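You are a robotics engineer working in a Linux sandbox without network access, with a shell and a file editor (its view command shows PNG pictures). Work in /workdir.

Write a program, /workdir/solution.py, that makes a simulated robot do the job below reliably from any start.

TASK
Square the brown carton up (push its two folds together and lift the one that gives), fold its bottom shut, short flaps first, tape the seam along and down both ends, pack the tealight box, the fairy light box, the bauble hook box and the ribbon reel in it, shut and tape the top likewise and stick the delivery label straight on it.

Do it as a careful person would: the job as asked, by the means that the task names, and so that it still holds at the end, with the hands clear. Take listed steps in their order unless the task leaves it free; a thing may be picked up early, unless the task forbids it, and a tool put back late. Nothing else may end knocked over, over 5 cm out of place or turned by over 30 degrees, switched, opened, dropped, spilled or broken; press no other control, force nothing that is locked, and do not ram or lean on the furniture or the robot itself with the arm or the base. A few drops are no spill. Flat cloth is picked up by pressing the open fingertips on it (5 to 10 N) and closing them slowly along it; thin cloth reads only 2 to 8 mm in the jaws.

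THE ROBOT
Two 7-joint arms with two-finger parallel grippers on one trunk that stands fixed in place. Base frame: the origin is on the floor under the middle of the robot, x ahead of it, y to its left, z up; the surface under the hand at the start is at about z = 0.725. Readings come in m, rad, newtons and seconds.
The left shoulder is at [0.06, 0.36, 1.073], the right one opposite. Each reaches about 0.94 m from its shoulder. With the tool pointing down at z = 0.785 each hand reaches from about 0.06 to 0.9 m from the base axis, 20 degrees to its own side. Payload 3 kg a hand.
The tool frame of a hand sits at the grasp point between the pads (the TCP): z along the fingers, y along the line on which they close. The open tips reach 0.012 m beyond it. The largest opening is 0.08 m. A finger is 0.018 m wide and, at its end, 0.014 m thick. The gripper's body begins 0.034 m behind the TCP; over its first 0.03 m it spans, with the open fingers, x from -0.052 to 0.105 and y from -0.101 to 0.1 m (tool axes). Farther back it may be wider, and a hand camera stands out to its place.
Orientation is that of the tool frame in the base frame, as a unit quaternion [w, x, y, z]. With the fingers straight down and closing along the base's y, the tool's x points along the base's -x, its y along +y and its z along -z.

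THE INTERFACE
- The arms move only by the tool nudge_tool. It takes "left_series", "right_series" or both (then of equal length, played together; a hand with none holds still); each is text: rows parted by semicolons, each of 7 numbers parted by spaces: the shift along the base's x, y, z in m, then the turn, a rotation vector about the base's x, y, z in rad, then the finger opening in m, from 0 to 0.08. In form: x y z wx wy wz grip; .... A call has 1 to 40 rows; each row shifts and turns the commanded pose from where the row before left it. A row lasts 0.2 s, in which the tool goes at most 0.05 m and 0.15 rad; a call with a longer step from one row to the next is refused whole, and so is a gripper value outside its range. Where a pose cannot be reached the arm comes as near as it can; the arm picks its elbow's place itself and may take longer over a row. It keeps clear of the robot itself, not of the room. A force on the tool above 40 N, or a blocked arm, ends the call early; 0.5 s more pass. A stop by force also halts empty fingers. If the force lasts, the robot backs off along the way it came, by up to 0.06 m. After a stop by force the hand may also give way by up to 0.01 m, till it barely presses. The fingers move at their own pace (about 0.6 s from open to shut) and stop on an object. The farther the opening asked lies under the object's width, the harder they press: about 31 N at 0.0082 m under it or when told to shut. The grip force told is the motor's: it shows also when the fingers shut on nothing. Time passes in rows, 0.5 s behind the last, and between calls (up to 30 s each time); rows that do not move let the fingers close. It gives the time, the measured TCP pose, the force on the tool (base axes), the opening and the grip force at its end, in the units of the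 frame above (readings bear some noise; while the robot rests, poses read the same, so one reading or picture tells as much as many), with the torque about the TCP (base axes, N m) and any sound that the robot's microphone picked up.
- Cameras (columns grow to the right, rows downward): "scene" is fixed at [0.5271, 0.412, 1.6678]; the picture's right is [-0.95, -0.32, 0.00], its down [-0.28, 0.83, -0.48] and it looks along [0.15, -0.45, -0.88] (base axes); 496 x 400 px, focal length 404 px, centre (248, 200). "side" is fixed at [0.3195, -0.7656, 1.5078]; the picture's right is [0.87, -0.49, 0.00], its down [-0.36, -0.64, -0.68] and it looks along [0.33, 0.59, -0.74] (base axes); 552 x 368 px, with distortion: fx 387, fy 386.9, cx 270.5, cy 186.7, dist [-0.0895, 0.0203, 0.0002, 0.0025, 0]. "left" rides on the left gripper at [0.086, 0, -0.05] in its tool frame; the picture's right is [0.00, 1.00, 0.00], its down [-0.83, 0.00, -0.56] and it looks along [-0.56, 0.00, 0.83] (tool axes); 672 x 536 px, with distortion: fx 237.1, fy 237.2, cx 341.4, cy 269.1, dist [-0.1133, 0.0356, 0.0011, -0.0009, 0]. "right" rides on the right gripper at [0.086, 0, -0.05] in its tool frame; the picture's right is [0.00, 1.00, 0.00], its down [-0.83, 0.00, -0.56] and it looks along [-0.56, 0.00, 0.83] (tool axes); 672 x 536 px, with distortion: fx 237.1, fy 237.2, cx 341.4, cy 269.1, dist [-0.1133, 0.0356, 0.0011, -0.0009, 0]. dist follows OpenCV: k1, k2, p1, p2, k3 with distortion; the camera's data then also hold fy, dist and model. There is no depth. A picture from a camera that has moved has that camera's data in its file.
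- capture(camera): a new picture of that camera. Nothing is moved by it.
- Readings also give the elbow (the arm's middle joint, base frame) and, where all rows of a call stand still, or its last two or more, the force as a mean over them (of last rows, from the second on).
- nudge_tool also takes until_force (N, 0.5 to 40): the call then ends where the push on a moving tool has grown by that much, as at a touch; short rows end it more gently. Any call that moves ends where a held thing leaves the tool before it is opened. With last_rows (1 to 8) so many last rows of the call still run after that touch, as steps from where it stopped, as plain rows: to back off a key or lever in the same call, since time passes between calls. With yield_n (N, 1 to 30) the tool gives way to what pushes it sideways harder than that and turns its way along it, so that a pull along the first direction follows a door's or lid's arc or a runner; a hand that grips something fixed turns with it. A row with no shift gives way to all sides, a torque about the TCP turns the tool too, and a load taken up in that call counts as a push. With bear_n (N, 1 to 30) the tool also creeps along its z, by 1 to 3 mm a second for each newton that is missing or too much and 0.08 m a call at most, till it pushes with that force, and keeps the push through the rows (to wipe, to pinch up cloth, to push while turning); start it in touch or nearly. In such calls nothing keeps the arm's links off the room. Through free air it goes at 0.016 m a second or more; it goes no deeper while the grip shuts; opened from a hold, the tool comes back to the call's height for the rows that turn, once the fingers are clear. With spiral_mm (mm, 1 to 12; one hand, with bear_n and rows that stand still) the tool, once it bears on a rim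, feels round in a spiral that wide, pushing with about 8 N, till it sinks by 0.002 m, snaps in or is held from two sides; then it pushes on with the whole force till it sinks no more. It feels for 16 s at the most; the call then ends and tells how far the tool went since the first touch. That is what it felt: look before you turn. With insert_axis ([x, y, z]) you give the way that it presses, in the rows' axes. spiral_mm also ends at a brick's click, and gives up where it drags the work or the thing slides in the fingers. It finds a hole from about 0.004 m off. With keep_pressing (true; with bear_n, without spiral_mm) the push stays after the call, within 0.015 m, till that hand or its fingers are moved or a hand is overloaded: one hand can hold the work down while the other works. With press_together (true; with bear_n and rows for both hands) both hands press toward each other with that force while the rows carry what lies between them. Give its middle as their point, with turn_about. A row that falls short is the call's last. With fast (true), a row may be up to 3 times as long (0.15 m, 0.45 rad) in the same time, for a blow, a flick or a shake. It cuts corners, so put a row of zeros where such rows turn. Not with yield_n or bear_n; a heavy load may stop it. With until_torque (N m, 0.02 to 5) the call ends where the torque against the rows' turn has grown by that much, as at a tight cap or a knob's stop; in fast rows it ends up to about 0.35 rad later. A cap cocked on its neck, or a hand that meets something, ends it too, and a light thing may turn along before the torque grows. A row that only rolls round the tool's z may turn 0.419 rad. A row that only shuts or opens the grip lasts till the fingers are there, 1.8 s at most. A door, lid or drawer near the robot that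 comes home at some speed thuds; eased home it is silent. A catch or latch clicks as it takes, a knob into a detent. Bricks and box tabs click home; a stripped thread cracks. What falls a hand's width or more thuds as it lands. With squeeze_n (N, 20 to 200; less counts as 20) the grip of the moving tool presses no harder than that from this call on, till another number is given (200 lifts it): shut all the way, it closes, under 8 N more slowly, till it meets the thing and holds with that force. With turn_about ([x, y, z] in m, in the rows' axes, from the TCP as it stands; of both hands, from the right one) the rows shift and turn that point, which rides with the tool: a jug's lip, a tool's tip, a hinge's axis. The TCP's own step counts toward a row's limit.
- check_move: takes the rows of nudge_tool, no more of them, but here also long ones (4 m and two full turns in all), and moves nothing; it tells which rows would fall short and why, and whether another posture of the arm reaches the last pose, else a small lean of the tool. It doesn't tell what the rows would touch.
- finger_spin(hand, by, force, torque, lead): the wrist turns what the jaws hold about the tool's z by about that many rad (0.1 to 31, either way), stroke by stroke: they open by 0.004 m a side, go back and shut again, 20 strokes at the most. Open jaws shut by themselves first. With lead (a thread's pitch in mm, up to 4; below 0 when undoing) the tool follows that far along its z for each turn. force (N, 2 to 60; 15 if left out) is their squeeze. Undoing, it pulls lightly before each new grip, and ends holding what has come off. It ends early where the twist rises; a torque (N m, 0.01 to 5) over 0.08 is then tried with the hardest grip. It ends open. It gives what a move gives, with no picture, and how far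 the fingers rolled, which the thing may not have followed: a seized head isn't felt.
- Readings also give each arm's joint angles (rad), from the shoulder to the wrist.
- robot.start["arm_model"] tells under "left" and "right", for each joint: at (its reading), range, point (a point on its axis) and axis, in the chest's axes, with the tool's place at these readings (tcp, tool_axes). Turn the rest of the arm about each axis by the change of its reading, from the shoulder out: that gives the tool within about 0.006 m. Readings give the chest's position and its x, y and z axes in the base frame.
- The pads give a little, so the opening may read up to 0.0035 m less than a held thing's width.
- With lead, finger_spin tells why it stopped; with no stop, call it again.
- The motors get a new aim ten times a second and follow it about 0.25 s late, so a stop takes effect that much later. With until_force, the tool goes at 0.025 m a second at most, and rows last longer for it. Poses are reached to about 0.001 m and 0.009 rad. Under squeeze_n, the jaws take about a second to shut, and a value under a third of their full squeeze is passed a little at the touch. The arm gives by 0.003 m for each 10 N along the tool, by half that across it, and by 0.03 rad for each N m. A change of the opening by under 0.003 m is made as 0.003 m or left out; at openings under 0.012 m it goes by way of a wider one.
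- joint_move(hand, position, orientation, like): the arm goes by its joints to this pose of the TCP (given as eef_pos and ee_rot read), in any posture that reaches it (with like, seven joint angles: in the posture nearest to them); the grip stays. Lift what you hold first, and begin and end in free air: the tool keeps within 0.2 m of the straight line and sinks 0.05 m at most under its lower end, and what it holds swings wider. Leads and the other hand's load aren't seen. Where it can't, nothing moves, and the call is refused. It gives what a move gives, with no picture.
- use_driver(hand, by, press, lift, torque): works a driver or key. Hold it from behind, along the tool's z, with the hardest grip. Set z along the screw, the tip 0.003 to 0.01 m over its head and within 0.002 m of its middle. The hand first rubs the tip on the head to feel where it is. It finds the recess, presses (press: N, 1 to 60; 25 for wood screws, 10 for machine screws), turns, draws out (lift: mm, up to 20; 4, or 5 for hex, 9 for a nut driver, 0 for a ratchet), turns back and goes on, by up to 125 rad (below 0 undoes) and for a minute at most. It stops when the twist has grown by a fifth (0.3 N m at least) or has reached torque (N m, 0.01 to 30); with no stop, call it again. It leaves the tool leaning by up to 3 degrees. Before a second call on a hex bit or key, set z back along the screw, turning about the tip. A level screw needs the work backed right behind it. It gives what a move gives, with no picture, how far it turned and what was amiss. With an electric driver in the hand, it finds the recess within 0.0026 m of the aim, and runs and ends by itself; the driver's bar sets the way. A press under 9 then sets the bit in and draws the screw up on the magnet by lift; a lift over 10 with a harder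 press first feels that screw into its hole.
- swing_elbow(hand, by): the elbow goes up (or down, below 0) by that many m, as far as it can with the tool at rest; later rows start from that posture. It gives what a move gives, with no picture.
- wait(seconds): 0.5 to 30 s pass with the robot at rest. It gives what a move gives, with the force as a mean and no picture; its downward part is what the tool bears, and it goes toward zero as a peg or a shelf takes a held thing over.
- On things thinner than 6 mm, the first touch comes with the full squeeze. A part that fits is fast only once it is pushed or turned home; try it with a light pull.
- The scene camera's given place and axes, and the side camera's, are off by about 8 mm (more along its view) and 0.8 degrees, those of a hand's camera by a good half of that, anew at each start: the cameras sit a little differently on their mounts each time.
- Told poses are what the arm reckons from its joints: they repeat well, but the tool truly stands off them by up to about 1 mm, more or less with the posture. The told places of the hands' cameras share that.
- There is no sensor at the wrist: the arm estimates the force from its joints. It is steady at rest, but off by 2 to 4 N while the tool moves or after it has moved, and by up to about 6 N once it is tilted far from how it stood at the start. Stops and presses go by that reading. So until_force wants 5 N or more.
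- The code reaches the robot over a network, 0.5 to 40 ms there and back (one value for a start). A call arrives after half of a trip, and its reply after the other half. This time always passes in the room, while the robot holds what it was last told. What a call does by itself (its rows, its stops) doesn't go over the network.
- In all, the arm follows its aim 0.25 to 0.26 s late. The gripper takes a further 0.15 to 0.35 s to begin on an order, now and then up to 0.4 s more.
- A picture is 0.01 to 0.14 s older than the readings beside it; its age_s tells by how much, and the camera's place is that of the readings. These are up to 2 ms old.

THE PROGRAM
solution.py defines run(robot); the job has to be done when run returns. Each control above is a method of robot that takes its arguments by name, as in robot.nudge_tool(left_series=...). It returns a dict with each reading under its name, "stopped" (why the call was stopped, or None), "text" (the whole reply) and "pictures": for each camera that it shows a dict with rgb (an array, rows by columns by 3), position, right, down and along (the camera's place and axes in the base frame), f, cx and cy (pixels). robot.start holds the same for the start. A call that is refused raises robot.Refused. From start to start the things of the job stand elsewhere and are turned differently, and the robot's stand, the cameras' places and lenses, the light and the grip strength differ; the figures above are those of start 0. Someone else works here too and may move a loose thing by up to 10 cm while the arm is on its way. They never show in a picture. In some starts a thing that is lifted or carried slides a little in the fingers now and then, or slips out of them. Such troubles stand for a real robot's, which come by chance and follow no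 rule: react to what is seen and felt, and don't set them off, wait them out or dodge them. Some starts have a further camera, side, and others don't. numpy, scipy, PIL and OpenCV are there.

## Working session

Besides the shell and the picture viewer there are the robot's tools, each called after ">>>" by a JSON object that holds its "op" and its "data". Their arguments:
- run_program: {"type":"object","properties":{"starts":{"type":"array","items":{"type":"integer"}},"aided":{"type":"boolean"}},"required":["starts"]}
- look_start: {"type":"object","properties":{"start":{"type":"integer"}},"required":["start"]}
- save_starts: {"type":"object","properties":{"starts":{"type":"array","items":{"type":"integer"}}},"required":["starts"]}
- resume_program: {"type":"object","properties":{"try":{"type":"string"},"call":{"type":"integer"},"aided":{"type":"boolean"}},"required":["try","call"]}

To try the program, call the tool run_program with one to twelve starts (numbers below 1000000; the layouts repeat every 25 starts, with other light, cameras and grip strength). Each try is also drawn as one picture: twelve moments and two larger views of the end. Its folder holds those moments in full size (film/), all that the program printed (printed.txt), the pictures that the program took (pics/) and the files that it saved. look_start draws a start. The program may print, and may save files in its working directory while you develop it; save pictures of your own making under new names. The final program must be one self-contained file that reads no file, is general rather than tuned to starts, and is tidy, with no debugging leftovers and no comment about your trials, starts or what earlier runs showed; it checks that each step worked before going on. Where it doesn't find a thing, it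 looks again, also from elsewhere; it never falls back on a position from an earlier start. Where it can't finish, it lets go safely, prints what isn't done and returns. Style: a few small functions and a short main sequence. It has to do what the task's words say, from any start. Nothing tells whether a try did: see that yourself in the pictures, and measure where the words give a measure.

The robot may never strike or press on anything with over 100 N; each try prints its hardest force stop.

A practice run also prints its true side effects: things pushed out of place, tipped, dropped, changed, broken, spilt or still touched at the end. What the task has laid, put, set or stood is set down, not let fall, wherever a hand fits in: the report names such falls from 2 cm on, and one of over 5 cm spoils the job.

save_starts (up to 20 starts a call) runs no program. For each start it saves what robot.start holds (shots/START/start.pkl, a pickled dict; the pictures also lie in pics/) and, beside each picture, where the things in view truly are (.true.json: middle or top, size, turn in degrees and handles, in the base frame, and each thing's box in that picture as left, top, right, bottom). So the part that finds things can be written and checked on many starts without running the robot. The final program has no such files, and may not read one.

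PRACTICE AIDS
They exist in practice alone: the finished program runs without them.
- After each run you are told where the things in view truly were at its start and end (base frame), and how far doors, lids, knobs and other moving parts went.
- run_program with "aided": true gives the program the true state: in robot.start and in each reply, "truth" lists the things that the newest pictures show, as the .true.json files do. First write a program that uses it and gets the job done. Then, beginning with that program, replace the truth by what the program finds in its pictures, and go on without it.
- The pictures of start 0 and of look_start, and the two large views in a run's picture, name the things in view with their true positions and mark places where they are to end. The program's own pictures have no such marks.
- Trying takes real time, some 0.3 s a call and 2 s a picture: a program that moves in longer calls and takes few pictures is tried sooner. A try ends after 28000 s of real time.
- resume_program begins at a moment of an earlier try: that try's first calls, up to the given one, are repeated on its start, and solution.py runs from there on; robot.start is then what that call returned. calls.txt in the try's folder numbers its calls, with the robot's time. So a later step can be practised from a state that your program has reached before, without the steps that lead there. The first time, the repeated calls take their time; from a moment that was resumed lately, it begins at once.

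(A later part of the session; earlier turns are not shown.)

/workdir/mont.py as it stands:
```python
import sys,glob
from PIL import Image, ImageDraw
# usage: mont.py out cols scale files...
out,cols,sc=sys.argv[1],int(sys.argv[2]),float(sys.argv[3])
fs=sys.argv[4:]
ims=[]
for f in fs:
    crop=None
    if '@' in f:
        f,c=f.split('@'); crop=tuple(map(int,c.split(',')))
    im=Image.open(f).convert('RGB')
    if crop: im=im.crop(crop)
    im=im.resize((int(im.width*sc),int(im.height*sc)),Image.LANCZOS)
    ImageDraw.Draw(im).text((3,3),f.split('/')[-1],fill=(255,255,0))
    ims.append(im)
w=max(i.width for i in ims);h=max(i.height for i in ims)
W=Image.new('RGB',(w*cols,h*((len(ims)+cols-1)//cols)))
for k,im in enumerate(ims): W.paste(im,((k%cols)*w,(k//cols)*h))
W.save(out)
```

```bash
cd /workdir && sed -n 290,560p src/4_steps.py
```

```text
    arms.move(spot, right=[shifted(grasp, 0.0005 * Z)], step=0.005)
    arms.grip('right', 0.05)
    arms.shift('right', 0.15 * Z)
    print('   gun was', spot, 'is', bench.look('tape gun', 'right'))


def with_gun(point, tilt):
    """The pose that has the gun's roller at the point, its nose swung from straight down toward the robot."""
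    gun = rot(Y, tilt) @ aim(-90, 90, -90) @ DOWN
    return Pose(np.asarray(point, float) - gun @ (ROLLER - HANDLE), gun @ GUN_GRASP.R, None)


def run_tape(bench):
    """Up the far wall, along the seam and down the near wall, while the left hand holds the flaps shut."""
    arms = bench.arms
    top, end = rim(bench) + CARD / 2, LENGTH / 2 + CARD
    R = aim(0, 12, 180)

    def press(angle):
        radius = np.interp(angle, (35, 90), (0.058, 0.05))
        half = WIDTH / 2 - radius * sin(angle) + CARD / 2 * cos(angle)
        return tip((-0.058, 0, rim(bench) + radius * cos(angle) + CARD / 2 * sin(angle)), R, min(0.08, 2 * half))

    def roll(step, *path):
        arms.move(spot, right=[with_gun((x, 0, top + z), tilt) for x, z, tilt in path], step=step)
        print('   roll', path[-1], arms.force('right'), arms.readings['right_moment'][1], arms.width('right'), arms.heard)
        arms.heard = ''

    arms.move(bench.spot['carton'], right=[with_gun((end + 0.02, -0.26, top + 0.05), 10)], turn=6)
    spot = approach(bench, 'carton', left=shifted(press(35), 0.07 * Z))
    gun_report(bench, 'gun staged', SIDE)
    arms.move(spot, left=[press(35)])
    arms.move(spot, left=[press(angle) for angle in range(40, 91, 5)], step=0.006)
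    arms.shift('left', -0.008 * Z, step=0.003)
    print('   pressed', arms.force('left'))
    arms.move(spot, right=[with_gun((end + 0.035, y, top + z), 10) for y, z in ((-0.12, 0.045), (0, 0.025), (0, -0.05))])
    roll(0.005, (end + 0.005, -0.05, 10))
    roll(0.005, (end + 0.005, 0, 10))
    gun_report(bench, 'gun on wall')
    roll(0.004, *[(end + 0.005 * cos(a), 0.011 * sin(a), 10) for a in (30, 60, 90)], (end - 0.005, 0.01, 5), (end - 0.015, 0.007, -5))
    roll(0.005, (end - 0.04, 0.007, -15))
    arms.move(spot, left=[shifted(press(90), 0.05 * Z), tip((-0.05, 0.22, top + 0.09), R)])
    roll(0.008, (0, 0.007, -20), (0.008 - end, 0.008, -20))
    gun_report(bench, 'gun on top')
    steady = tip((0.06, 0.05, top - 0.004), from_side(1, 12), 0.04)
    arms.move(spot, left=[shifted(steady, vec(0, 0.15, 0.08)), shifted(steady, 0.06 * Z), shifted(steady, 0.014 * Z)])
    arms.move(spot, left=[steady], step=0.004)
    print('   steady', arms.force('left'))
    roll(0.004, (-end, 0.011, -20), (-end - 0.006, 0.01, -35), (-end - 0.012, 0.006, -50), (-end - 0.012, -0.002, -50), (-end - 0.005, -0.004, -50))
    roll(0.005, (-end - 0.005, -0.05, -50))
    roll(0.005, (-end - 0.005, -0.05, -40), (-end - 0.009, -0.05, -30))
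    roll(0.005, (-end - 0.05, -0.05, -30))
    arms.move(spot, left=[shifted(steady, 0.1 * Z)])
    park(bench, 'left')


def tape(bench):
    take_gun(bench)
    run_tape(bench)
    put_gun_back(bench)
    inspect_carton(bench)


# ---------------------------------------------------------------- goods

# Where each good goes: how far from its middle it is held and with what lean it is picked up;
# then the fingertips in the carton, the lean about the jaws' line and the lean along the carton.
Slot = namedtuple('Slot', 'offset pick_lean point lean tilt')
SLOTS = {'tealight box': Slot(0.03, 8, (0.029, -0.026, TABLE + 0.057), 22, 19),
         'fairy light box': Slot(0.025, 3, (-0.031, -0.024, TABLE + 0.058), 22, -19),
         'ribbon reel': Slot(0, 20, (0, -0.034, TABLE + 0.066), 20, 0),
         'bauble hook box': Slot(0, 3, (0, 0.024, TABLE + 0.062), 3, 0)}
Grasp = namedtuple('Grasp', 'hand pose width')


def grasp_on(name, hand, turn, lean, tilt=0, offset=0, depth=0.011):
    """A pinch on the top of a good, in its own frame, with the hand camera raised by the lean."""
    length, width, height = GOODS[name]
    width = length if turn % 180 == 90 else width
    R = rot(Z, turn) @ rot(X, tilt) @ aim(0, lean)
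    point = rot(Z, turn) @ vec(-offset, 0, TABLE + height - depth)
    return Grasp(hand, tip(point, R, min(0.08, width + 0.026)), width)


def stretch(hand, pose):
    """The distance from the shoulder to the wrist."""
    return np.linalg.norm(pose.p - 0.21 * pose.R[:, 2] - SHOULDER * (1, SIDE[hand], 1))


def feasible(grasps, spot, others):
    """Those of the grasps on a good at the spot that are within reach and have room, with that room."""
    for grasp in grasps:
        pose = placed(spot, grasp.pose)
        twist = swing_and_twist(grasp.hand, pose.R)[3] * SIDE[grasp.hand]
        if stretch(grasp.hand, pose) < 0.775 and -215 < twist < 95:
            room = hand_gap(pose, others)
            if room > 0.002:
                yield grasp, min(room, 0.012)


def turns_for(name, quarters):
    length, width, _ = GOODS[name]
    return range(0, 360, 20 if length == width else 90 if quarters and length < 0.07 else 180)


def packing_grasps(name):
    return [grasp_on(name, 'left', turn, SLOTS[name].pick_lean, offset=SLOTS[name].offset) for turn in turns_for(name, False)]


def carrying_grasps(name):
    """All kinds of grasp, the plainest first."""
    depth = GOODS[name][2] / 2
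    return [grasp_on(name, hand, turn, lean, tilt, depth=depth) for tilt in (0, 12, -12) for lean in (0, 15, 25, 35, 45)
            for hand in SIDE for turn in turns_for(name, True)]


def obstacles(bench, name):
    """Points on all other things, and on whatever may stand behind the goods."""
    back = max(0.9, at(bench.spot[name], cloud(good_shape(name)))[:, 0].max()) + 0.02
    board = slab(vec(back, bench.spot[name][1] - 0.2, TABLE), 0.4 * Y, vec(0.1, 0, 0.25), 0.001 * X)
    return np.concatenate([bench.points(name), cloud([board], 0.02)])


def choose_grasp(bench, name, grasps):
    spot = bench.spot[name]
    options = sorted(feasible(grasps, spot, obstacles(bench, name)), key=lambda option: -option[1])
    for grasp, _ in options[:12]:
        pose = placed(spot, grasp.pose)
        if bench.arms.reaches(grasp.hand, bench.arms.route(grasp.hand, pose, 0.98)):
            return grasp
    return None


class Moved(Trouble): pass


def pick(bench, name, grasp):
    arms, hand = bench.arms, grasp.hand
    spot = approach(bench, name, 0.98, **{hand: shifted(grasp.pose, 0.1 * Z)})
    arms.move(spot, **{hand: [shifted(grasp.pose, 0.03 * Z), grasp.pose]}, step=0.025)
    if apart(spot, bench.look(name, hand)) > 0.01:
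        print('   MOVED', name, spot, bench.spot[name])
        arms.shift(hand, 0.1 * Z)
        raise Moved()
    arms.grip(hand, 0, squeeze_n=25)
    arms.shift(hand, 0.05 * Z, step=0.025)
    print('   picked', name, arms.width(hand), grasp.width)
    if abs(arms.width(hand) - grasp.width) > 0.006:
        raise Trouble(f'the {name} is not in the hand')


def free_spot(bench, name, grasp):
    """A spot on the table that the carrying hand reaches and from which the good can be packed."""
    others, here = bench.points(name), bench.spot[name]
    length, width, _ = GOODS[name]
    outline = [((-length / 2, -width / 2, 0), (length / 2, width / 2, 2))]
    spots = [vec(x, y, here[2] + turn) for x in np.arange(0.58, 0.8, 0.03) for y in np.arange(0.1, 0.37, 0.03)
             for turn in range(-90, 91, 30)]
    for spot in sorted(spots, key=lambda spot: apart(spot, here) - 0.5 * spot[1]):
        if gap(seen_from(spot, others), outline) > 0.025 and all(
                any(room > 0.008 for _, room in feasible(grasps, spot, others)) for grasps in ([grasp], packing_grasps(name))):
            return spot
    return None


def bring_near(bench, name):
    """Move a good that cannot be packed from where it lies."""
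    arms = bench.arms
    if any(feasible(packing_grasps(name), bench.spot[name], obstacles(bench, name))):
        return
    grasp = choose_grasp(bench, name, carrying_grasps(name))
    if grasp is None:
        raise Trouble(f'the {name} cannot be gripped')
    hand = grasp.hand
    level = grasp._replace(pose=grasp.pose)
    goal = free_spot(bench, name, level)
    print('   bring', name, hand, swing_and_twist(hand, placed(bench.spot[name], grasp.pose).R).round(), goal)
    if goal is None:
        raise Trouble(f'there is no room for the {name}')
    park(bench, 'left' if hand == 'right' else 'right')
    pick(bench, name, grasp)
    arms.travel(goal, TABLE + 0.12, **{hand: shifted(level.pose, 0.012 * Z, 0)})
    arms.shift(hand, -0.02 * Z, until_force=6, step=0.004)
    arms.grip(hand, grasp.pose.grip)
    arms.shift(hand, 0.12 * Z)
    bench.spot[name] = goal
    print('   now at', bench.look(name, hand).round(3))
    park(bench, hand)


def pack(bench, name):
    arms, slot = bench.arms, SLOTS[name]
    bring_near(bench, name)
    grasp = choose_grasp(bench, name, packing_grasps(name))
    if grasp is None:
        raise Trouble(f'the {name} cannot be gripped')
    pick(bench, name, grasp)
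    pose = tip(slot.point, rot(Y, -slot.tilt) @ aim(90, slot.lean, 90))
    spot = approach(bench, 'carton', 0.98, left=shifted(pose, 0.17 * Z))
    arms.move(spot, left=[shifted(pose, 0.04 * Z)], step=0.03)
    arms.move(spot, left=[pose], step=0.01)
    print('   in', arms.force('left'), {k: bench.truth(['left'], 'held').get(name, {}).get(k) for k in ('centre',)}, bench.T.get(name, {}).get('foot_top_z'))
    arms.grip('left', grasp.width + 0.014)
    arms.move(spot, left=[shifted(pose, 0.04 * Z)], step=0.015)
    arms.move(spot, left=[shifted(pose, 0.17 * Z)])
    t = bench.truth(['left'], 'packed').get(name)
    print('   packed', t and (seen_from(spot, t['centre']).round(3), t['yaw'], t['tilt'], t['foot_top_z']), arms.heard); arms.heard = ''
    del bench.spot[name]


# ---------------------------------------------------------------- label

def flat_hand(point, slope, grip=None):
    """Fingers one above the other, pointing along x and down by the slope."""
    return tip(point, aim(90, 90 - slope, 180), grip)


def peel_label(bench):
    arms = bench.arms
    end = vec(-LABEL[0] / 2, 0, FEEDER)
    spot = approach(bench, 'label', right=flat_hand(end + (-0.04, 0, 0.11), 55, 0.03))
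    arms.move(spot, right=[flat_hand(end + (-0.03, 0, 0), 33)])
    arms.move(spot, right=[flat_hand(end + (0.014, 0, 0), 33), flat_hand(end + (0.019, 0, 0.007), 33)], step=0.008)
    arms.grip('right', 0, squeeze_n=200)
    arms.move(spot, right=[flat_hand(end + (-0.002, 0, 0.08), 33)], step=0.005)
    arms.move(spot, right=[flat_hand(end + (-0.03, 0, 0.16), 33)], step=0.02)
    t = bench.truth(['right'], 'label held').get('delivery label')
    print('   label', arms.width('right'), t and (seen_from(spot, t['centre']).round(3), t['yaw'], t['tilt']))


def stick_label(bench):
    arms = bench.arms
    top, strip = rim(bench) + CARD / 2, LABEL[0] / 3
    far = vec(LABEL[0] / 2 - 0.02, 0.03, top)

    def lay(share):
        slopes = vec(52 * (1 - share) ** 2, 46 * (1 - share), 35 + 15 * share)
        back = vec(strip, strip, 0.02) @ np.c_[-cos(slopes), 0 * slopes, sin(slopes)]
        return flat_hand(far + back, slopes[2])

    pin = tip(far + (-0.012, 0.022, 0.002), aim(90, 70, 90), 0)
    arms.travel(bench.spot['carton'], top + 0.15, right=flat_hand((0.1, -0.2, top + 0.14), 50))
    arms.move(bench.spot['carton'], right=[shifted(lay(0), 0.06 * Z)])
    spot = approach(bench, 'carton', left=shifted(pin, vec(0, 0.12, 0.05)))
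    arms.move(spot, right=[lay(0)], step=0.02)
    arms.move(spot, right=[lay(share) for share in np.linspace(0.125, 1, 8)], step=0.004)
    bench.truth(SIDE, 'laid')
    arms.move(spot, left=[shifted(pin, 0.025 * Z)], step=0.03)
    arms.move(spot, left=[pin], step=0.004)
    print('   pinned', arms.force('left'))
    arms.grip('right', 0.008)
    arms.move(spot, right=[shifted(lay(1), vec(-0.03, 0, 0.018)), shifted(lay(1), vec(-0.07, 0, 0.065))], step=0.005)
    bench.truth(SIDE, 'let go')
    arms.move(spot, left=[shifted(pin, 0.03 * Z), shifted(pin, vec(0, 0.15, 0.08))])
    park(bench, 'left')
    dab = tip(far * (0, 1, 1), aim(0), 0.035)
    arms.travel(spot, top + 0.1, right=shifted(dab, vec(far[0] - strip / 2, 0, 0.03)))
    for k in range(3):
        x = far[0] - strip * (k + 0.5)
        arms.move(spot, right=[shifted(dab, vec(x, 0, z)) for z in (0.03, 0.008)], step=0.02)
        arms.move(spot, right=[shifted(dab, vec(x, 0, z)) for z in (-0.004, -0.004)], step=0.004)
        print('   dab', arms.force('right'))
        arms.shift('right', 0.034 * Z)
    inspect_carton(bench)
    t = bench.T.get('delivery label')
    print('   label', t and (seen_from(bench.spot['carton'], t['centre']).round(3), t['yaw'], t['tilt'], t['foot_top_z']))
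```

```bash
cd /workdir && cat src/3_truth.py src/5_dev.py mk.sh lk.py; cat src/5_x.py | head -30
```

```text
# ---------------------------------------------------------------- seeing (truth-backed, dev only)
import pickle


class Bench:
    """The arms and what is known about the things on the table."""

    def __init__(self, robot):
        self.robot, self.arms = robot, Arms(robot)
        self.spot = {}
        self.stance, self.shear = None, 0.0
        self.flaps, self.under = np.zeros(4), np.zeros(4)
        self.count = 0

    def shape(self, name):
        if name == 'carton':
            return flat_shape() if self.stance is None else carton_shape(self.stance, self.shear, self.flaps, self.under)
        return good_shape(name) if name in GOODS else gun_shape() if name == 'tape gun' else label_shape()

    def points(self, *but):
        return np.concatenate([at(spot, cloud(self.shape(name))) for name, spot in self.spot.items() if name not in but])

    def truth(self, hands, tag=''):
        T, pics = {}, {}
        for cam in (*hands, 'scene'):
            reply = self.robot.capture(camera=cam)
            t = reply.get('truth') or []
            T.update({x['name']: x for x in t})
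            pics[cam] = dict(reply['pictures'][cam])
        self.count += 1
        pickle.dump({'pics': pics, 'truth': T, 'tag': tag, 'stance': self.stance, 'goal': {h: tuple(g) for h, g in self.arms.goal.items()},
                     'under': self.under, 'flaps': self.flaps, 'readings': {k: v for k, v in self.arms.readings.items() if k.startswith(('left_', 'right_'))}},
                    open(f"look{self.count:03d}_{tag.replace(' ', '_')}.pkl", 'wb'))
        self.T = T
        return T

    def survey(self):
        for k, (x, y, z, yaw, lean) in enumerate(((0.56, 0.2, 1.06, 0, 0), (0.62, 0.12, 1.0, -70, 0), (0.55, 0.1, 0.98, 50, 10))):
            self.arms.move(left=[Pose(vec(x, y, z), aim(yaw, lean, 180), 0.08)], right=[Pose(vec(x, -y - 0.24, z), aim(-yaw, lean, 180), 0.08)])
            T = self.truth(SIDE, 'survey')
            for name in ('carton', 'tape gun', 'label', *GOODS):
                self.read(name, T)

    def read(self, name, T):
        if name != 'carton':
            t = T.get({'tape gun': 'red tape gun', 'label': 'delivery label'}.get(name, name))
            if t: self.spot[name] = vec(*t['centre'][:2], t['yaw'] + (90 if name == 'label' else 0))
            return
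        W = {n: T.get('brown carton ' + n) for n in ('left wall', 'back wall', 'right wall')}
        if self.stance is None:
            t = W['back wall']
            if t:
                yaw = T['brown carton']['yaw'] + 90 if 'brown carton' in T else np.degrees(np.arctan2(-t['axis'][1], -t['axis'][0]))
                self.spot[name] = vec(*(np.array(t['centre']) + rot(Z, yaw) @ vec(0, 0.075, 0))[:2], yaw)
            return
        f, b = T.get('brown carton'), W['back wall']
        if f and b:
            c = (np.array(f['centre']) + b['centre']) / 2
            d = np.array(f['centre']) - b['centre']
            yaw = wrap(np.degrees(np.arctan2(d[1], d[0])), 90)
            self.shear = 0
            if self.stance in (BOTTOM_UP, UPRIGHT): yaw = wrap(f['yaw'], 90)
            self.spot[name] = vec(c[0], c[1], yaw)
            print('   carton', self.stance, c.round(4), round(yaw, 1), 'theta', 180 - b['now'], 'tilt', f['tilt'], self.flap_text(T))
        else:
            print('   carton not listed', bool(f), bool(b))

    def flap_text(self, T):
        return ' '.join(f"{n.split()[2][0]}{n.split()[3][0]}={t['now']:.0f}" for n, t in sorted(T.items()) if 'flap' in n and abs(t['now']) > 1)

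    def look(self, name, *hands):
        """Find the thing again with these hands' cameras; returns its spot."""
        self.read(name, self.truth(hands, name))
        return self.spot[name]


import base64, pickle, traceback
RESUME = None
STOP = None
class Counting:
    def __init__(s, robot): s.robot, s.n, s.start, s.Refused = robot, 0, robot.start, robot.Refused
    def __getattr__(s, k):
        def f(**a):
            s.n += 1; return getattr(s.robot, k)(**a)
        return f

def print(*a):
    with open('log.txt', 'a') as f: f.write(' '.join(map(str, a)) + '\n')

def run(robot):
    np.set_printoptions(suppress=True, linewidth=200)
    global VARIANT; VARIANT = {0.535: (8, -0.009), 0.589: (12, -0.009), 0.638: (18, -0.012), 0.586: (18, -0.009), 0.508: (18, -0.009), 0.616: (15, -0.009), 0.568: (15, -0.009), 0.517: (18, -0.009)}.get(round(robot.start.get('right_eef_pos', [0])[0], 3), (18, -0.009))
    robot = Counting(robot); first = 0
    if RESUME and 'left_eef_pos' not in robot.start: robot.start = robot.wait(seconds=0.5)
    bench = Bench(robot)
    if RESUME:
        st = pickle.loads(base64.b64decode(RESUME)); first = st.pop('index'); robot.n += st.pop('calls')
        bench.arms.goal = {h: Pose(*g) for h, g in st.pop('goal').items()}; bench.__dict__.update(st)
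    def survey(bench): bench.survey()
    def ready(bench): inspect_carton(bench); park(bench, 'right')
    def done(bench): park(bench, 'left', 'right')
    plan = [(survey,), (make_room,), *[(bring_near, n) for n in GOODS], (open_up,), (roll_over,), (spread_long_flaps,), (shut_flaps, -15), (tape,),
            (roll_over,), (roll_over,), (spread_long_flaps,), (spread_short_flaps,), (ready,), *[(pack, n) for n in GOODS], (shut_flaps, -58), (tape,), (peel_label,), (stick_label,), (done,)]
    for k, (f, *a) in list(enumerate(plan))[first:STOP]:
        st = {n: v for n, v in bench.__dict__.items() if n not in ('robot', 'arms', 'T')}
        pickle.dump(dict(st, index=k, calls=robot.n, goal={h: tuple(g) for h, g in bench.arms.goal.items()}), open(f'stage{k:02d}.pkl', 'wb'))
        print(f'== {k} {f.__name__} {a or ""} call {robot.n} t={bench.arms.readings["time"]}')
        try:
            for h in SIDE:
                if bench.arms.tangled(h) and f is not stick_label: print('   tangled', h, bench.arms.readings[h + '_joint angles']); park(bench, h)
            try: f(bench, *a)
            except Moved: f(bench, *a)
        except Trouble as e:
            print('TROUBLE', str(e)[:300], [f'{t.name}:{t.lineno}' for t in traceback.extract_tb(e.__traceback__)]); bench.truth(SIDE, 'trouble'); return
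#!/bin/bash
# mk.sh sight main [run stage [stop]]
cd /workdir; cat src/1_core.py src/2_shapes.py src/3_${1:-truth}.py src/4_steps.py src/5_${2:-dev}.py > solution.py
python3 - "$@" <<'P'
import sys,base64,pickle,glob
a=sys.argv[1:]; s=open('/workdir/solution.py').read()
if len(a)>3 and a[2]!='-':
    f=glob.glob(f'/workdir/runs/{a[2]}*/stage{int(a[3]):02d}.pkl')[0]; b=open(f,'rb').read()
    s=s.replace('RESUME = None','RESUME = '+repr(base64.b64encode(b))); print('resume',f.split('/')[-2],'call',pickle.loads(b)['calls'])
if len(a)>4: s=s.replace('STOP = None','STOP = '+a[4])
open('/workdir/solution.py','w').write(s)
P
python3 -m py_compile solution.py && wc -l solution.py
"""lk.py out cols scale run:idx[:cam][@crop]... montage of look pickles"""
import sys,glob,pickle,cv2,os,subprocess
fs=[]
for a in sys.argv[4:]:
    crop=''
    if '@' in a: a,crop=a.split('@'); crop='@'+crop
    r,i,*c=a.split(':'); L=sorted(glob.glob(f'runs/{r.replace("_","_start")}{"" if "_" in r else "*"}/look*.pkl')); f=L[int(i)] if i.startswith('-') else [x for x in L if f'look{int(i):03d}' in x][0]
    d=pickle.load(open(f,'rb'))
    for cam in c or d['pics']:
        o=f'/tmp/{os.path.basename(f)[4:-4]}_{cam}.png'; cv2.imwrite(o,d['pics'][cam]['rgb'][...,::-1]); fs.append(o+crop)
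subprocess.run(['python3','mont.py',*sys.argv[1:4],*fs])
import base64, pickle, re
RESUME = None
def run(robot):
    np.set_printoptions(suppress=True, linewidth=200)
    if 'left_eef_pos' not in robot.start: robot.start = robot.wait(seconds=0.5)
    bench = Bench(robot); arms = bench.arms
    st = pickle.loads(base64.b64decode(RESUME))
    arms.goal = {h: Pose(*g) for h, g in st.pop('goal').items()}; bench.__dict__.update(st)
    spot = bench.spot['carton']
    V = {'35/0': (aim(0,35,180), aim(180), 0, 0),
         '30@135/0': (aim(0,30,135), aim(180), 0, 0), '25/15@-90': (aim(0,25,180), aim(180,15,-90), 0, 0), '30@135/15@-90': (aim(0,30,135), aim(180,15,-90), 0, 0),
         '20@110/18@-90': (aim(0,20,110), aim(180,18,-90), 0, 0),
         'side20 open': (from_side(1,20), from_side(-1,20), .047, .047)}
    for name, (RL, RR, ol, orr) in V.items():
        def P(s, d, z=1.0): return tip((-s * (d + (ol if s > 0 else orr)), 0, z), RL if s > 0 else RR, 0.08 if (ol if s > 0 else orr) else 0)
        arms.move(spot, left=[shifted(P(1, .15), .05 * Y)], right=[shifted(P(-1, .13), -.05 * Y)])
        ds = np.arange(0.10, 0.035, -0.01)
        try: arms.move(spot, **{h: [P(s, d) for d in ds] for h, s in SIDE.items()}, step=0.025)
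        except Trouble as e: print('  ', str(e)[:80])
        print(name, [seen_from(spot, arms.pose(h).p + TIP * arms.pose(h).R[:, 2]).round(3) for h in SIDE], arms.readings['left_elbow'], arms.readings['right_elbow'])
        arms.move(**{h: [shifted(arms.goal[h], vec(-.06 * s, .03 * s, 0))] for h, s in SIDE.items()})
```

```bash
cd /workdir && for s in 18 7 5 0 1 3; do echo "#### $s"; sed -n '/== 11 /,$p' runs/049_start$s/log.txt | cut -c1-220; done
```

```text
#### 18
== 11 roll_over  call 155 t=294.2
   carton 1 [ 0.631 -0.138  0.851] -4.0 theta 89.7 tilt 90 bb=90 bt=1 fb=90 ft=2 lb=90 rb=90
   clasp 0 -0.005 [3.  9.4 3.4] [ -2.1 -10.6  -0.1]
   turned [1.1 7.9 1.4] [-0.2 -8.7 -1.6] 
   carton 2 [ 0.6345 -0.1385  0.8385] -7.8 theta 89.7 tilt 90 bb=90 bt=1 fb=90 ft=1 lb=90 rb=90
== 12 roll_over  call 170 t=324.1
   carton 2 [ 0.6345 -0.1385  0.8385] -7.8 theta 89.7 tilt 90 bb=90 bt=1 fb=90 ft=1 lb=90
   clasp 8 -0.009 [ 2.6 18.7  3.5] [ -5.  -19.2   2.7]
   turned [ 1.2 16.8 -0.8] [  1.1 -16.9  -0.3] 
   margin -0.009 16.5 [0.791, 0.795, 0, 0.793]
   margin -0.0075 13.9 [0.79, 0.795, 0, 0.793]
   margin -0.006 13.5 [0.791, 0.795, 0, 0.793]
   margin -0.0045 10.85 [0.791, 0.795, 0, 0.793]
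   margin -0.003 8.55 [0.792, 0.795, 0, 0.794]
   margin -0.0015 6.55 [0.792, 0.794, 0, 0.795]
   margin -0.0 3.35 [0.792, 0.787, 0.779, 0.8]
   carton 3 [ 0.6345 -0.1395  0.777 ] -6.0 theta 89.7 tilt 90 bb=90 bt=1 fb=90 ft=1
== 13 spread_long_flaps  call 198 t=355.3
   carton 3 [ 0.6345 -0.1395  0.777 ] -6.0 theta 89.7 tilt 90 bb=90 bt=1 fb=90 ft=1
   swept [1.4 3.9 4. ] [-1.2 -4.2  4.6]
== 14 spread_short_flaps  call 207 t=369.3
   carton 3 [ 0.6345 -0.1395  0.777 ] -6.0 theta 89.7 tilt 90 bt=-54 ft=-57 lb=90 rb=90
   swept [-1.8 -0.3  2.9] [2.5 0.2 4.7]
== 15 ready  call 216 t=387.5
   carton 3 [ 0.632  -0.1395  0.777 ] -6.0 theta 89.7 tilt 90 bb=90 bt=-54 fb=90 ft=-57 lt=-49 rt=-47
== 16 pack ['tealight box'] call 221 t=395.3
   picked tealight box 0.0411 0.042
   carton 3 [ 0.632  -0.1395  0.777 ] -6.0 theta 89.7 tilt 90 bb=90 bt=-54 ft=-57 lt=-49 rb=90 rt=-47
   in [-1.4  0.9 -1.8] {'centre': [0.668, -0.142, 0.768]} [0.729, 0.806]
   packed (array([ 0.04 , -0.002,  0.75 ]), 82.0, 0, [0.732, 0.768]) 
== 17 pack ['fairy light box'] call 242 t=415.9
   picked fairy light box 0.0489 0.05
   carton 3 [ 0.632  -0.1395  0.777 ] -6.0 theta 89.7 tilt 90 bb=90 bt=-54 ft=-57 lb=90 lt=-49 rt=-47
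   in [ 0.6 -0.4 -2.1] {'centre': [0.598, -0.138, 0.768]} [0.728, 0.807]
   packed (array([-0.038, -0.005,  0.752]), 88.0, 0, [0.732, 0.772]) 
== 18 pack ['ribbon reel'] call 263 t=437.0
   picked ribbon reel 0.055 0.056
   carton 3 [ 0.6215 -0.1485  0.777 ] 2.0 theta 89.7 tilt 90 bb=90 bt=-54 ft=-57 lt=-48 rb=90 rt=-47
   carton 3 [ 0.6215 -0.1485  0.777 ] 2.0 theta 89.7 tilt 90 bb=90 bt=-54 ft=-57 lb=90 lt=-48 rt=-47
   in [ 1.4  0.6 -0.1] {'centre': [0.621, -0.183, 0.788]} [0.772, 0.803]
   packed (array([ 0.005, -0.034,  0.784]), -48.0, 3, [0.768, 0.801]) 
== 19 pack ['bauble hook box'] call 289 t=469.6
   picked bauble hook box 0.0438 0.045
   carton 3 [ 0.6215 -0.1485  0.777 ] 2.0 theta 89.7 tilt 90 bt=-54 fb=90 ft=-57 lb=90 lt=-48 rt=-47
   in [-0.5  6.  12.2] {'centre': [0.62, -0.129, 0.794]} [0.768, 0.821]
   packed (array([-0.001,  0.02 ,  0.794]), 91.0, 29, [0.768, 0.821]) 
== 20 shut_flaps [-58] call 310 t=493.8
   carton 3 [ 0.6215 -0.1485  0.777 ] 2.0 theta 89.7 tilt 90 bt=-54 ft=-57 lb=90 lt=-48 rb=90 rt=-47
TROUBLE stopped in row 2 (left hand): the force on the tool passed its limit at 40 N (the readings are from after the stop); the commanded pose is now the measured one ['run:975', 'shut_flaps:632', 'fold_short_flaps:602'
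#### 7
== 11 roll_over  call 172 t=322.9
   carton not listed True False
   clasp 0 -0.005 [5.2 5.7 3.8] [-1.2  1.5  1.5]
   turned [3.4 4.8 4.2] [-2.2  0.7  0.8] heard: snapheard: thud, thud
   carton not listed True False
== 12 roll_over  call 187 t=351.8
   carton not listed True False
   clasp 12 -0.009 [5.  5.9 3. ] [-0.1  0.7  1. ]
   turned [3.9 4.7 3.3] [-0.7  2.1  2.2] 
   margin -0.009 1.15 [0.106, 0, 0, 0]
   margin -0.0075 1.65 [0.106, 0, 0, 0]
   margin -0.006 1.45 [0.106, 0, 0, 0]
   margin -0.0045 1.5 [0.106, 0, 0, 0]
   margin -0.003 2.15 [0.106, 0, 0, 0]
   margin -0.0015 1.65 [0.106, 0, 0, 0]
   margin -0.0 1.05 [0.106, 0, 0, 0]
   carton not listed True False
== 13 spread_long_flaps  call 215 t=382.3
   carton not listed True False
   swept [1.1 0.2 1.1] [-0.9  1.6  1.7]
== 14 spread_short_flaps  call 224 t=396.0
TROUBLE left hand out of reach, approached as far as the arm can: row 11 (row 11: the arm would meet the other arm; short by 0.009 m and 0.105 rad) ['run:975', 'spread_short_flaps:596', 'sweep:578', 'approach:397', 'trav
#### 5
== 11 roll_over  call 192 t=361.9
   carton not listed True False
   clasp 0 -0.005 [-3.4 -0.9  0. ] [-2.2 -1.2 -3.2]
TROUBLE the hands did not meet the carton ['run:975', 'roll_over:525']
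#### 0
== 11 roll_over  call 172 t=321.2
   carton 1 [ 0.6395 -0.1395  0.851 ] -4.0 theta 89.1 tilt 90 bb=90 fb=90 ft=2 lb=90 rb=90
   clasp 0 -0.005 [-2.  10.1 -0.5] [  2.3 -14.7  -2.9]
   turned [-1.5  9.1 -3.3] [  2.9 -12.3  -2.5] 
   carton 2 [ 0.6355 -0.1365  0.8385] -7.1 theta 89.1 tilt 91 bb=90 fb=90 ft=1 lb=90 rb=90
== 12 roll_over  call 187 t=351.2
   carton 2 [ 0.6355 -0.1365  0.8385] -7.1 theta 89.1 tilt 91 bb=90 fb=90 ft=1 lb=90 rb=90
   clasp 18 -0.009 [-1.5 23.4  3.6] [  0.9 -22.6   1.8]
   turned [ 0.4 17.8 -0.8] [ -0.4 -20.9  -0.8] 
   margin -0.009 18.9 [0.777, 0.777, 0, 0.777]
   margin -0.0075 17.7 [0.777, 0.777, 0, 0.777]
   margin -0.006 14.4 [0.777, 0.777, 0, 0.777]
   margin -0.0045 12.65 [0.777, 0.777, 0, 0.777]
   margin -0.003 9.8 [0.777, 0.777, 0, 0.777]
   margin -0.0015 8.1 [0.777, 0.777, 0, 0.777]
   margin -0.0 5.75 [0.777, 0.777, 0, 0.777]
   carton 3 [ 0.633  -0.1365  0.777 ] -6.0 theta 89.1 tilt 90 bb=90 bt=1 fb=90 ft=1
== 13 spread_long_flaps  call 215 t=381.4
   carton 3 [ 0.633  -0.1365  0.777 ] -6.0 theta 89.1 tilt 90 bb=90 bt=1 fb=90 ft=1
   swept [-1.3  3.5  3.9] [ 0.1 -2.7  2.6]
== 14 spread_short_flaps  call 224 t=394.8
TROUBLE left hand out of reach, approached as far as the arm can: row 11 (row 11: the arm would meet the other arm; short by 0.005 m and 0.052 rad) ['run:975', 'spread_short_flaps:596', 'sweep:578', 'approach:397', 'trav
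#### 1
== 11 roll_over  call 172 t=311.3
   carton 1 [ 0.635  -0.1385  0.851 ] -5.0 theta 87.7 tilt 90 bb=89 fb=90 ft=2 lb=90 rb=90
   clasp 0 -0.005 [-2.9 12.8  2.6] [  0.8 -12.5  -2.5]
   turned [-2.3 12.3  0.2] [ 1.  -9.9 -6.7] 
   carton 2 [ 0.632  -0.138   0.8385] -8.2 theta 87.7 tilt 92 bb=89 fb=90 ft=1 lb=90 rb=90
== 12 roll_over  call 187 t=340.5
   carton 2 [ 0.632  -0.138   0.8385] -8.2 theta 87.7 tilt 92 bb=89 fb=90 ft=1 lb=90
   clasp 18 -0.009 [-2.3 23.3  2.6] [ -1.5 -21.3   3. ]
   turned [ 0.1 19.4  3. ] [ -2.3 -19.5  -2.7] 
   margin -0.009 19.0 [0.777, 0.779, 0, 0.778]
   margin -0.0075 16.4 [0.777, 0.779, 0, 0.778]
   margin -0.006 14.1 [0.777, 0.779, 0, 0.778]
   margin -0.0045 12.2 [0.777, 0.779, 0, 0.778]
   margin -0.003 9.6 [0.777, 0.779, 0, 0.778]
   margin -0.0015 7.4 [0.777, 0.779, 0, 0.778]
   margin -0.0 5.05 [0.777, 0.779, 0, 0.778]
   carton 3 [ 0.6365 -0.136   0.778 ] -6.0 theta 87.7 tilt 89 bb=89 fb=90 ft=1
== 13 spread_long_flaps  call 215 t=370.3
   carton 3 [ 0.6365 -0.136   0.778 ] -6.0 theta 87.7 tilt 89 bb=89 fb=90 ft=1
   swept [-4.1  4.1  4.2] [-1.4 -4.7  4.3]
== 14 spread_short_flaps  call 224 t=383.4
TROUBLE left hand out of reach, approached as far as the arm can: row 11 (row 11: the arm would meet the other arm; short by 0.005 m and 0.052 rad) ['run:975', 'spread_short_flaps:596', 'sweep:578', 'approach:397', 'trav
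#### 3
== 11 roll_over  call 172 t=321.4
   carton 1 [ 0.637  -0.1375  0.851 ] -4.0 theta 89.9 tilt 90 bb=90 fb=90 ft=2 lb=90 rb=90
   clasp 0 -0.005 [-2.6  5.6  1.6] [  4.3 -10.1   2.8]
   turned [-0.4  5.2  1.1] [ 3.5 -9.7 -2.9] 
   carton 2 [ 0.6335 -0.136   0.8385] -7.9 theta 89.9 tilt 90 bb=90 fb=90 lb=90 rb=90
== 12 roll_over  call 187 t=350.6
   carton 2 [ 0.6335 -0.136   0.8385] -7.9 theta 89.9 tilt 90 bb=90 fb=90 lb=90
   clasp 15 -0.009 [-0.7 14.6  4.3] [  3.4 -16.3   4.7]
   turned [-1.5 13.2 -1. ] [  5.2 -16.6   0.1] 
   margin -0.009 14.9 [0.791, 0.796, 0, 0.794]
   margin -0.0075 12.35 [0.792, 0.796, 0, 0.794]
   margin -0.006 10.15 [0.792, 0.796, 0, 0.794]
   margin -0.0045 7.7 [0.792, 0.796, 0, 0.794]
   margin -0.003 6.4 [0.792, 0.796, 0, 0.794]
   margin -0.0015 3.9 [0.793, 0.79, 0, 0.799]
   margin -0.0 1.25 [0.794, 0.788, 0, 0.802]
   carton 3 [ 0.635  -0.138   0.7775] -6.0 theta 89.9 tilt 90 bb=90 fb=90
== 13 spread_long_flaps  call 215 t=381.1
   carton 3 [ 0.635  -0.138   0.7775] -6.0 theta 89.9 tilt 90 bb=90 fb=90
   swept [0.2 2.7 4.6] [ 1.  -5.5  5. ]
== 14 spread_short_flaps  call 224 t=394.2
TROUBLE left hand out of reach, approached as far as the arm can: row 12 (row 12: the arm would meet the other arm; short by 0.005 m and 0.052 rad) ['run:975', 'spread_short_flaps:596', 'sweep:578', 'approach:397', 'trav
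```

```bash
cd /workdir && for s in 7 5; do echo "#### $s"; sed -n '/== 6 /,/== 11/p' runs/049_start$s/log.txt | cut -c1-220; done; ls runs/049_start7 runs/049_start7/film
```

```text
#### 7
== 6 open_up  call 38 t=49.7
   table left 0.0007 [1.6 0.6 1.1]
   table right 0.0004 [-0.9  1.1  1.6]
   open 2 [ 0.5 -0.3  0.5] [-0.8  0.6 -0.5]
   open 2 [ 1.1 11.6  1.4] [-1.6 -9.9 -0.3]
   open 6 [ 1.8 11.7  0.9] [ -1.4 -10.   -0.5]
   open 6 [ 1.1 19.7  2. ] [ -1.3 -19.8   0.9]
   open 10 [ 1.3 17.8  1.1] [ -0.6 -14.7   0.8]
   open 15 [ 1.6 11.3  0.5] [-1.7 -8.9  0.5]
   raised [2.4 4.1 0. ] [-0.6 -2.6  0.4]
   bent [ 5.4 10.   1.9] [-0.2 -5.4  0.7]
   carton 0 [ 0.6325 -0.147   0.8345] -5.6 theta 74.3 tilt 74 
== 7 roll_over  call 63 t=117.2
   carton 0 [ 0.6325 -0.147   0.8345] -5.6 theta 74.3 tilt 74 
   clasp 0 -0.005 [ 5.4 15.6  8.3] [ -3.3 -12.4   5.2]
   turned [ 5.4 15.7  2.8] [ -3.2 -10.3   0.9] 
   carton 1 [ 0.633  -0.1395  0.851 ] -6.0 theta 89.8 tilt 90 
== 8 spread_long_flaps  call 77 t=142.9
   carton 1 [ 0.633  -0.1395  0.851 ] -6.0 theta 89.8 tilt 90 
   swept [0.1 3.4 5.2] [-3.  -3.2  5.7]
== 9 shut_flaps [-15] call 86 t=155.5
   carton 1 [ 0.6335 -0.139   0.851 ] -6.0 theta 89.4 tilt 90 bb=-56 fb=-57
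   swept [4.1 1.  2.2] [-3.8  1.9  4. ]
   carton 1 [ 0.6325 -0.1385  0.851 ] -6.0 theta 89.3 tilt 90 bb=-56 fb=-56 lb=62 rb=63
   carton 1 [ 0.6325 -0.1385  0.851 ] -6.0 theta 89.3 tilt 90 bb=-56 fb=-56 lb=62 rb=63
   hold [0.  1.1 1.6]
   A down [ 0.  -0.9  8.6]
   carton 1 [ 0.637  -0.1405  0.851 ] -5.0 theta 89.9 tilt 90 bb=48 bt=1 fb=48 ft=2 lb=87 rb=87
== 10 tape  call 117 t=223.9
   at gun [-0.6  0.1  2.5]
   gun gripped 0.0221 24.8 centre [-0.0434  0.0186  0.0147] droop 18.1 twist 10.4
   gun lifted 0.0221 24.7 centre [-0.0429  0.0182  0.0151] droop 18.7 twist 10.4
   carton 1 [ 0.637  -0.1405  0.851 ] -5.0 theta 89.9 tilt 90 bb=48 fb=48 lb=87 rb=87
   gun staged 0.0219 25.0 centre [-0.0432  0.0171  0.0162] droop 18.6 twist 10.3
   pressed [-2.4  1.4 15.6]
   roll (0.11850000000000001, -0.05, 10) [ 4.1  1.2 -1. ] -0.75 0.0222 
   roll (0.11850000000000001, 0, 10) [ 2.5  0.8 -3.6] -0.89 0.0223 heard: rip, rip
   gun on wall 0.0223 24.7 centre [-0.0423  0.0185  0.0161] droop 19.0 twist 11.9
   roll (0.0985, 0.007, -5) [5.2 1.7 4.2] -1.05 0.0231 heard: rip
   roll (0.07350000000000001, 0.007, -15) [0.7 0.8 5.9] -0.5 0.0252 
   roll (-0.10550000000000001, 0.008, -20) [-0.2  0.8  6.4] -0.39 0.0244 heard: rip, rip, rip, rip
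   gun on top 0.0244 24.3 centre [-0.0416  0.0231  0.0145] droop 17.5 twist 18.0
   steady [ 3.4  1.9 10.5]
   roll (-0.11850000000000001, -0.004, -50) [-1.8  0.9  5.6] -0.9 0.0236 heard: rip, rip
   roll (-0.11850000000000001, -0.05, -50) [-2.1  3.   8.6] -1.41 0.0304 heard: rip, rip
   roll (-0.1225, -0.05, -30) [-3.3  1.5 12.3] -1.71 0.0345 
   roll (-0.1635, -0.05, -30) [1.6 2.3 9.1] -1.77 0.0347 
   gun back 0.0221 24.9 centre [-0.0474  0.0183  0.0102] droop 10.8 twist 10.6
   gun was [ 0.769 -0.429 -4.   ] is [ 0.773 -0.426 -4.   ]
   carton not listed True False
== 11 roll_over  call 172 t=322.9
#### 5
== 6 open_up  call 55 t=74.7
   table left 0.0002 [ 0.3 -0.7  0.9]
   table right 0.0 [-1.8 -0.4  0.7]
   open 2 [-0.3 -1.8 -1.5] [-1.7 -1.6 -2.7]
   open 2 [ 1.   9.9 -0.2] [ -4.8 -12.2  -1.8]
   open 6 [ 1.3 10.6 -0.3] [ -2.6 -12.   -4.1]
   open 6 [ 1.3 17.1  1.4] [ -3.6 -20.3  -3.2]
   open 10 [ 2.8 15.4  0.1] [ -3.2 -17.9   0.7]
   open 15 [0.5 9.2 1.7] [-0.8 -9.3 -2.8]
   raised [ 0.6  1.8 -3.9] [-2.  -6.3 -2.3]
   bent [-1.9  5.8 -3.1] [-1.4 -9.7 -3. ]
   carton 0 [ 0.633  -0.1465  0.8345] -6.0 theta 73.9 tilt 74 
== 7 roll_over  call 80 t=142.9
   tangled left [-1.78, -0.522, 1.983, 1.691, 0.717, 1.271, -1.648]
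   carton 0 [ 0.633  -0.1465  0.8345] -6.0 theta 73.9 tilt 74 
   clasp 0 -0.005 [-3.   8.1  4.8] [ -6.7 -14.6  -0.5]
   turned [-2.6  5.8 -2.5] [ -6.2 -10.5  -2.6] 
   carton 1 [ 0.6365 -0.139   0.851 ] -6.0 theta 89.3 tilt 90 
== 8 spread_long_flaps  call 95 t=173.0
   tangled left [-1.669, -0.925, 1.574, 1.627, 1.131, 1.585, -1.819]
   untangled left [-0.042, -0.063, 0.188, 2.122, 0.014, 1.079, 0.14] time: 180.3
left_eef_pos: [0.5829, 0.2814, 1.0788]
left_ee_rot: [0.001, -0.001, 1.0, 0.0]
left_ft_fo
   carton 1 [ 0.6365 -0.139   0.851 ] -6.0 theta 89.3 tilt 90 
   swept [-3.3  1.7  5.6] [-2.7 -3.8  3.7]
== 9 shut_flaps [-15] call 106 t=195.4
   carton 1 [ 0.6365 -0.138   0.851 ] -6.0 theta 88.5 tilt 90 bb=-57 fb=-56
   swept [ 0.3 -3.3  5.4] [-5.3  1.2  4.9]
   carton 1 [ 0.6365 -0.138   0.851 ] -6.0 theta 88.7 tilt 90 bb=-56 fb=-56 lb=63 rb=63
   carton 1 [ 0.6365 -0.138   0.851 ] -6.0 theta 88.7 tilt 90 bb=-56 fb=-56 lb=63 rb=63
   hold [-1.4 -1.   3.1]
   A down [ 1.4 -2.5  8.3]
   carton 1 [ 0.636 -0.134  0.851] -6.0 theta 88.4 tilt 90 bb=48 bt=1 fb=49 ft=2 lb=88 rb=88
== 10 tape  call 137 t=263.8
   at gun [-1.6 -1.7  3.9]
   gun gripped 0.0218 39.1 centre [-0.0406  0.0172  0.0138] droop 18.3 twist 10.8
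   gun lifted 0.0218 39.1 centre [-0.0406  0.0171  0.0137] droop 18.0 twist 10.8
   carton 1 [ 0.636 -0.134  0.851] -6.0 theta 88.4 tilt 90 bb=48 fb=49 lb=88 rb=88
   gun staged 0.0218 38.5 centre [-0.0413  0.0174  0.0139] droop 18.2 twist 10.4
   pressed [-3.1  0.  19.5]
   roll (0.11850000000000001, -0.05, 10) [ 2.6 -0.5 -6.4] -0.72 0.0218 
   roll (0.11850000000000001, 0, 10) [ 1.7 -1.  -6.9] -0.78 0.0218 heard: rip
   gun on wall 0.0218 39.2 centre [-0.0408  0.0171  0.0145] droop 18.6 twist 10.6
   roll (0.0985, 0.007, -5) [-0.1 -1.2  6.5] -0.06 0.0218 heard: rip, rip
   roll (0.07350000000000001, 0.007, -15) [-0.8 -0.1  8.9] -0.57 0.0218 heard: rip
   roll (-0.10550000000000001, 0.008, -20) [-3.   0.2  2.7] -0.05 0.0218 heard: rip, rip, rip, rip
   gun on top 0.0218 38.7 centre [-0.0406  0.0171  0.0136] droop 17.9 twist 10.3
   steady [ 8.2 -0.3 16.3]
   roll (-0.11850000000000001, -0.004, -50) [-3.8  1.2  5.9] -1.55 0.0227 heard: rip
   roll (-0.11850000000000001, -0.05, -50) [-2.1  2.1  9.3] -2.09 0.0294 heard: rip, rip
   roll (-0.1225, -0.05, -30) [-3.9  1.5 12.5] -2.55 0.0328 heard: rip
   roll (-0.1635, -0.05, -30) [-0.4 -1.6  8.2] -2.53 0.033 
   gun back 0.0218 39.2 centre [-0.0372  0.0166  0.0102] droop 12.1 twist 10.4
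   gun was [ 0.771 -0.409 10.   ] is [ 0.771 -0.408 10.   ]
   carton not listed True False
== 11 roll_over  call 192 t=361.9
runs/049_start7:
calls.txt
film
film.png
log.txt
look001_survey.pkl
look002_survey.pkl
look003_survey.pkl
look004_carton.pkl
look005_carton.pkl
look006_ribbon_reel.pkl
look007_ribbon_reel.pkl
look008_ribbon_reel.pkl
look009_carton.pkl
look010_carton.pkl
look011_carton.pkl
look012_carton.pkl
look013_carton.pkl
look014_carton.pkl
look015_carton.pkl
look016_carton.pkl
look017_carton.pkl
look018_tape_gun.pkl
look019_gun_gripped.pkl
look020_gun_lifted.pkl
look021_carton.pkl
look022_gun_staged.pkl
look023_gun_on_wall.pkl
look024_gun_on_top.pkl
look025_gun_back.pkl
look026_tape_gun.pkl
look027_carton.pkl
look028_carton.pkl
look029_carton.pkl
look030_carton.pkl
look031_swing.pkl
look032_swing.pkl
look033_swing.pkl
look034_swing.pkl
look035_swing.pkl
look036_swing.pkl
look037_swing.pkl
look038_carton.pkl
look039_carton.pkl
look040_trouble.pkl
pics
printed.txt
solution.py
stage00.pkl
stage01.pkl
stage02.pkl
stage03.pkl
stage04.pkl
stage05.pkl
stage06.pkl
stage07.pkl
stage08.pkl
stage09.pkl
stage10.pkl
stage11.pkl
stage12.pkl
stage13.pkl
stage14.pkl

runs/049_start7/film:
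00_0s.png
01_20s.png
02_60s.png
03_117s.png
04_160s.png
05_224s.png
06_275s.png
07_330s.png
08_367s.png
09_369s.png
10_382s.png
11_400s.png
```

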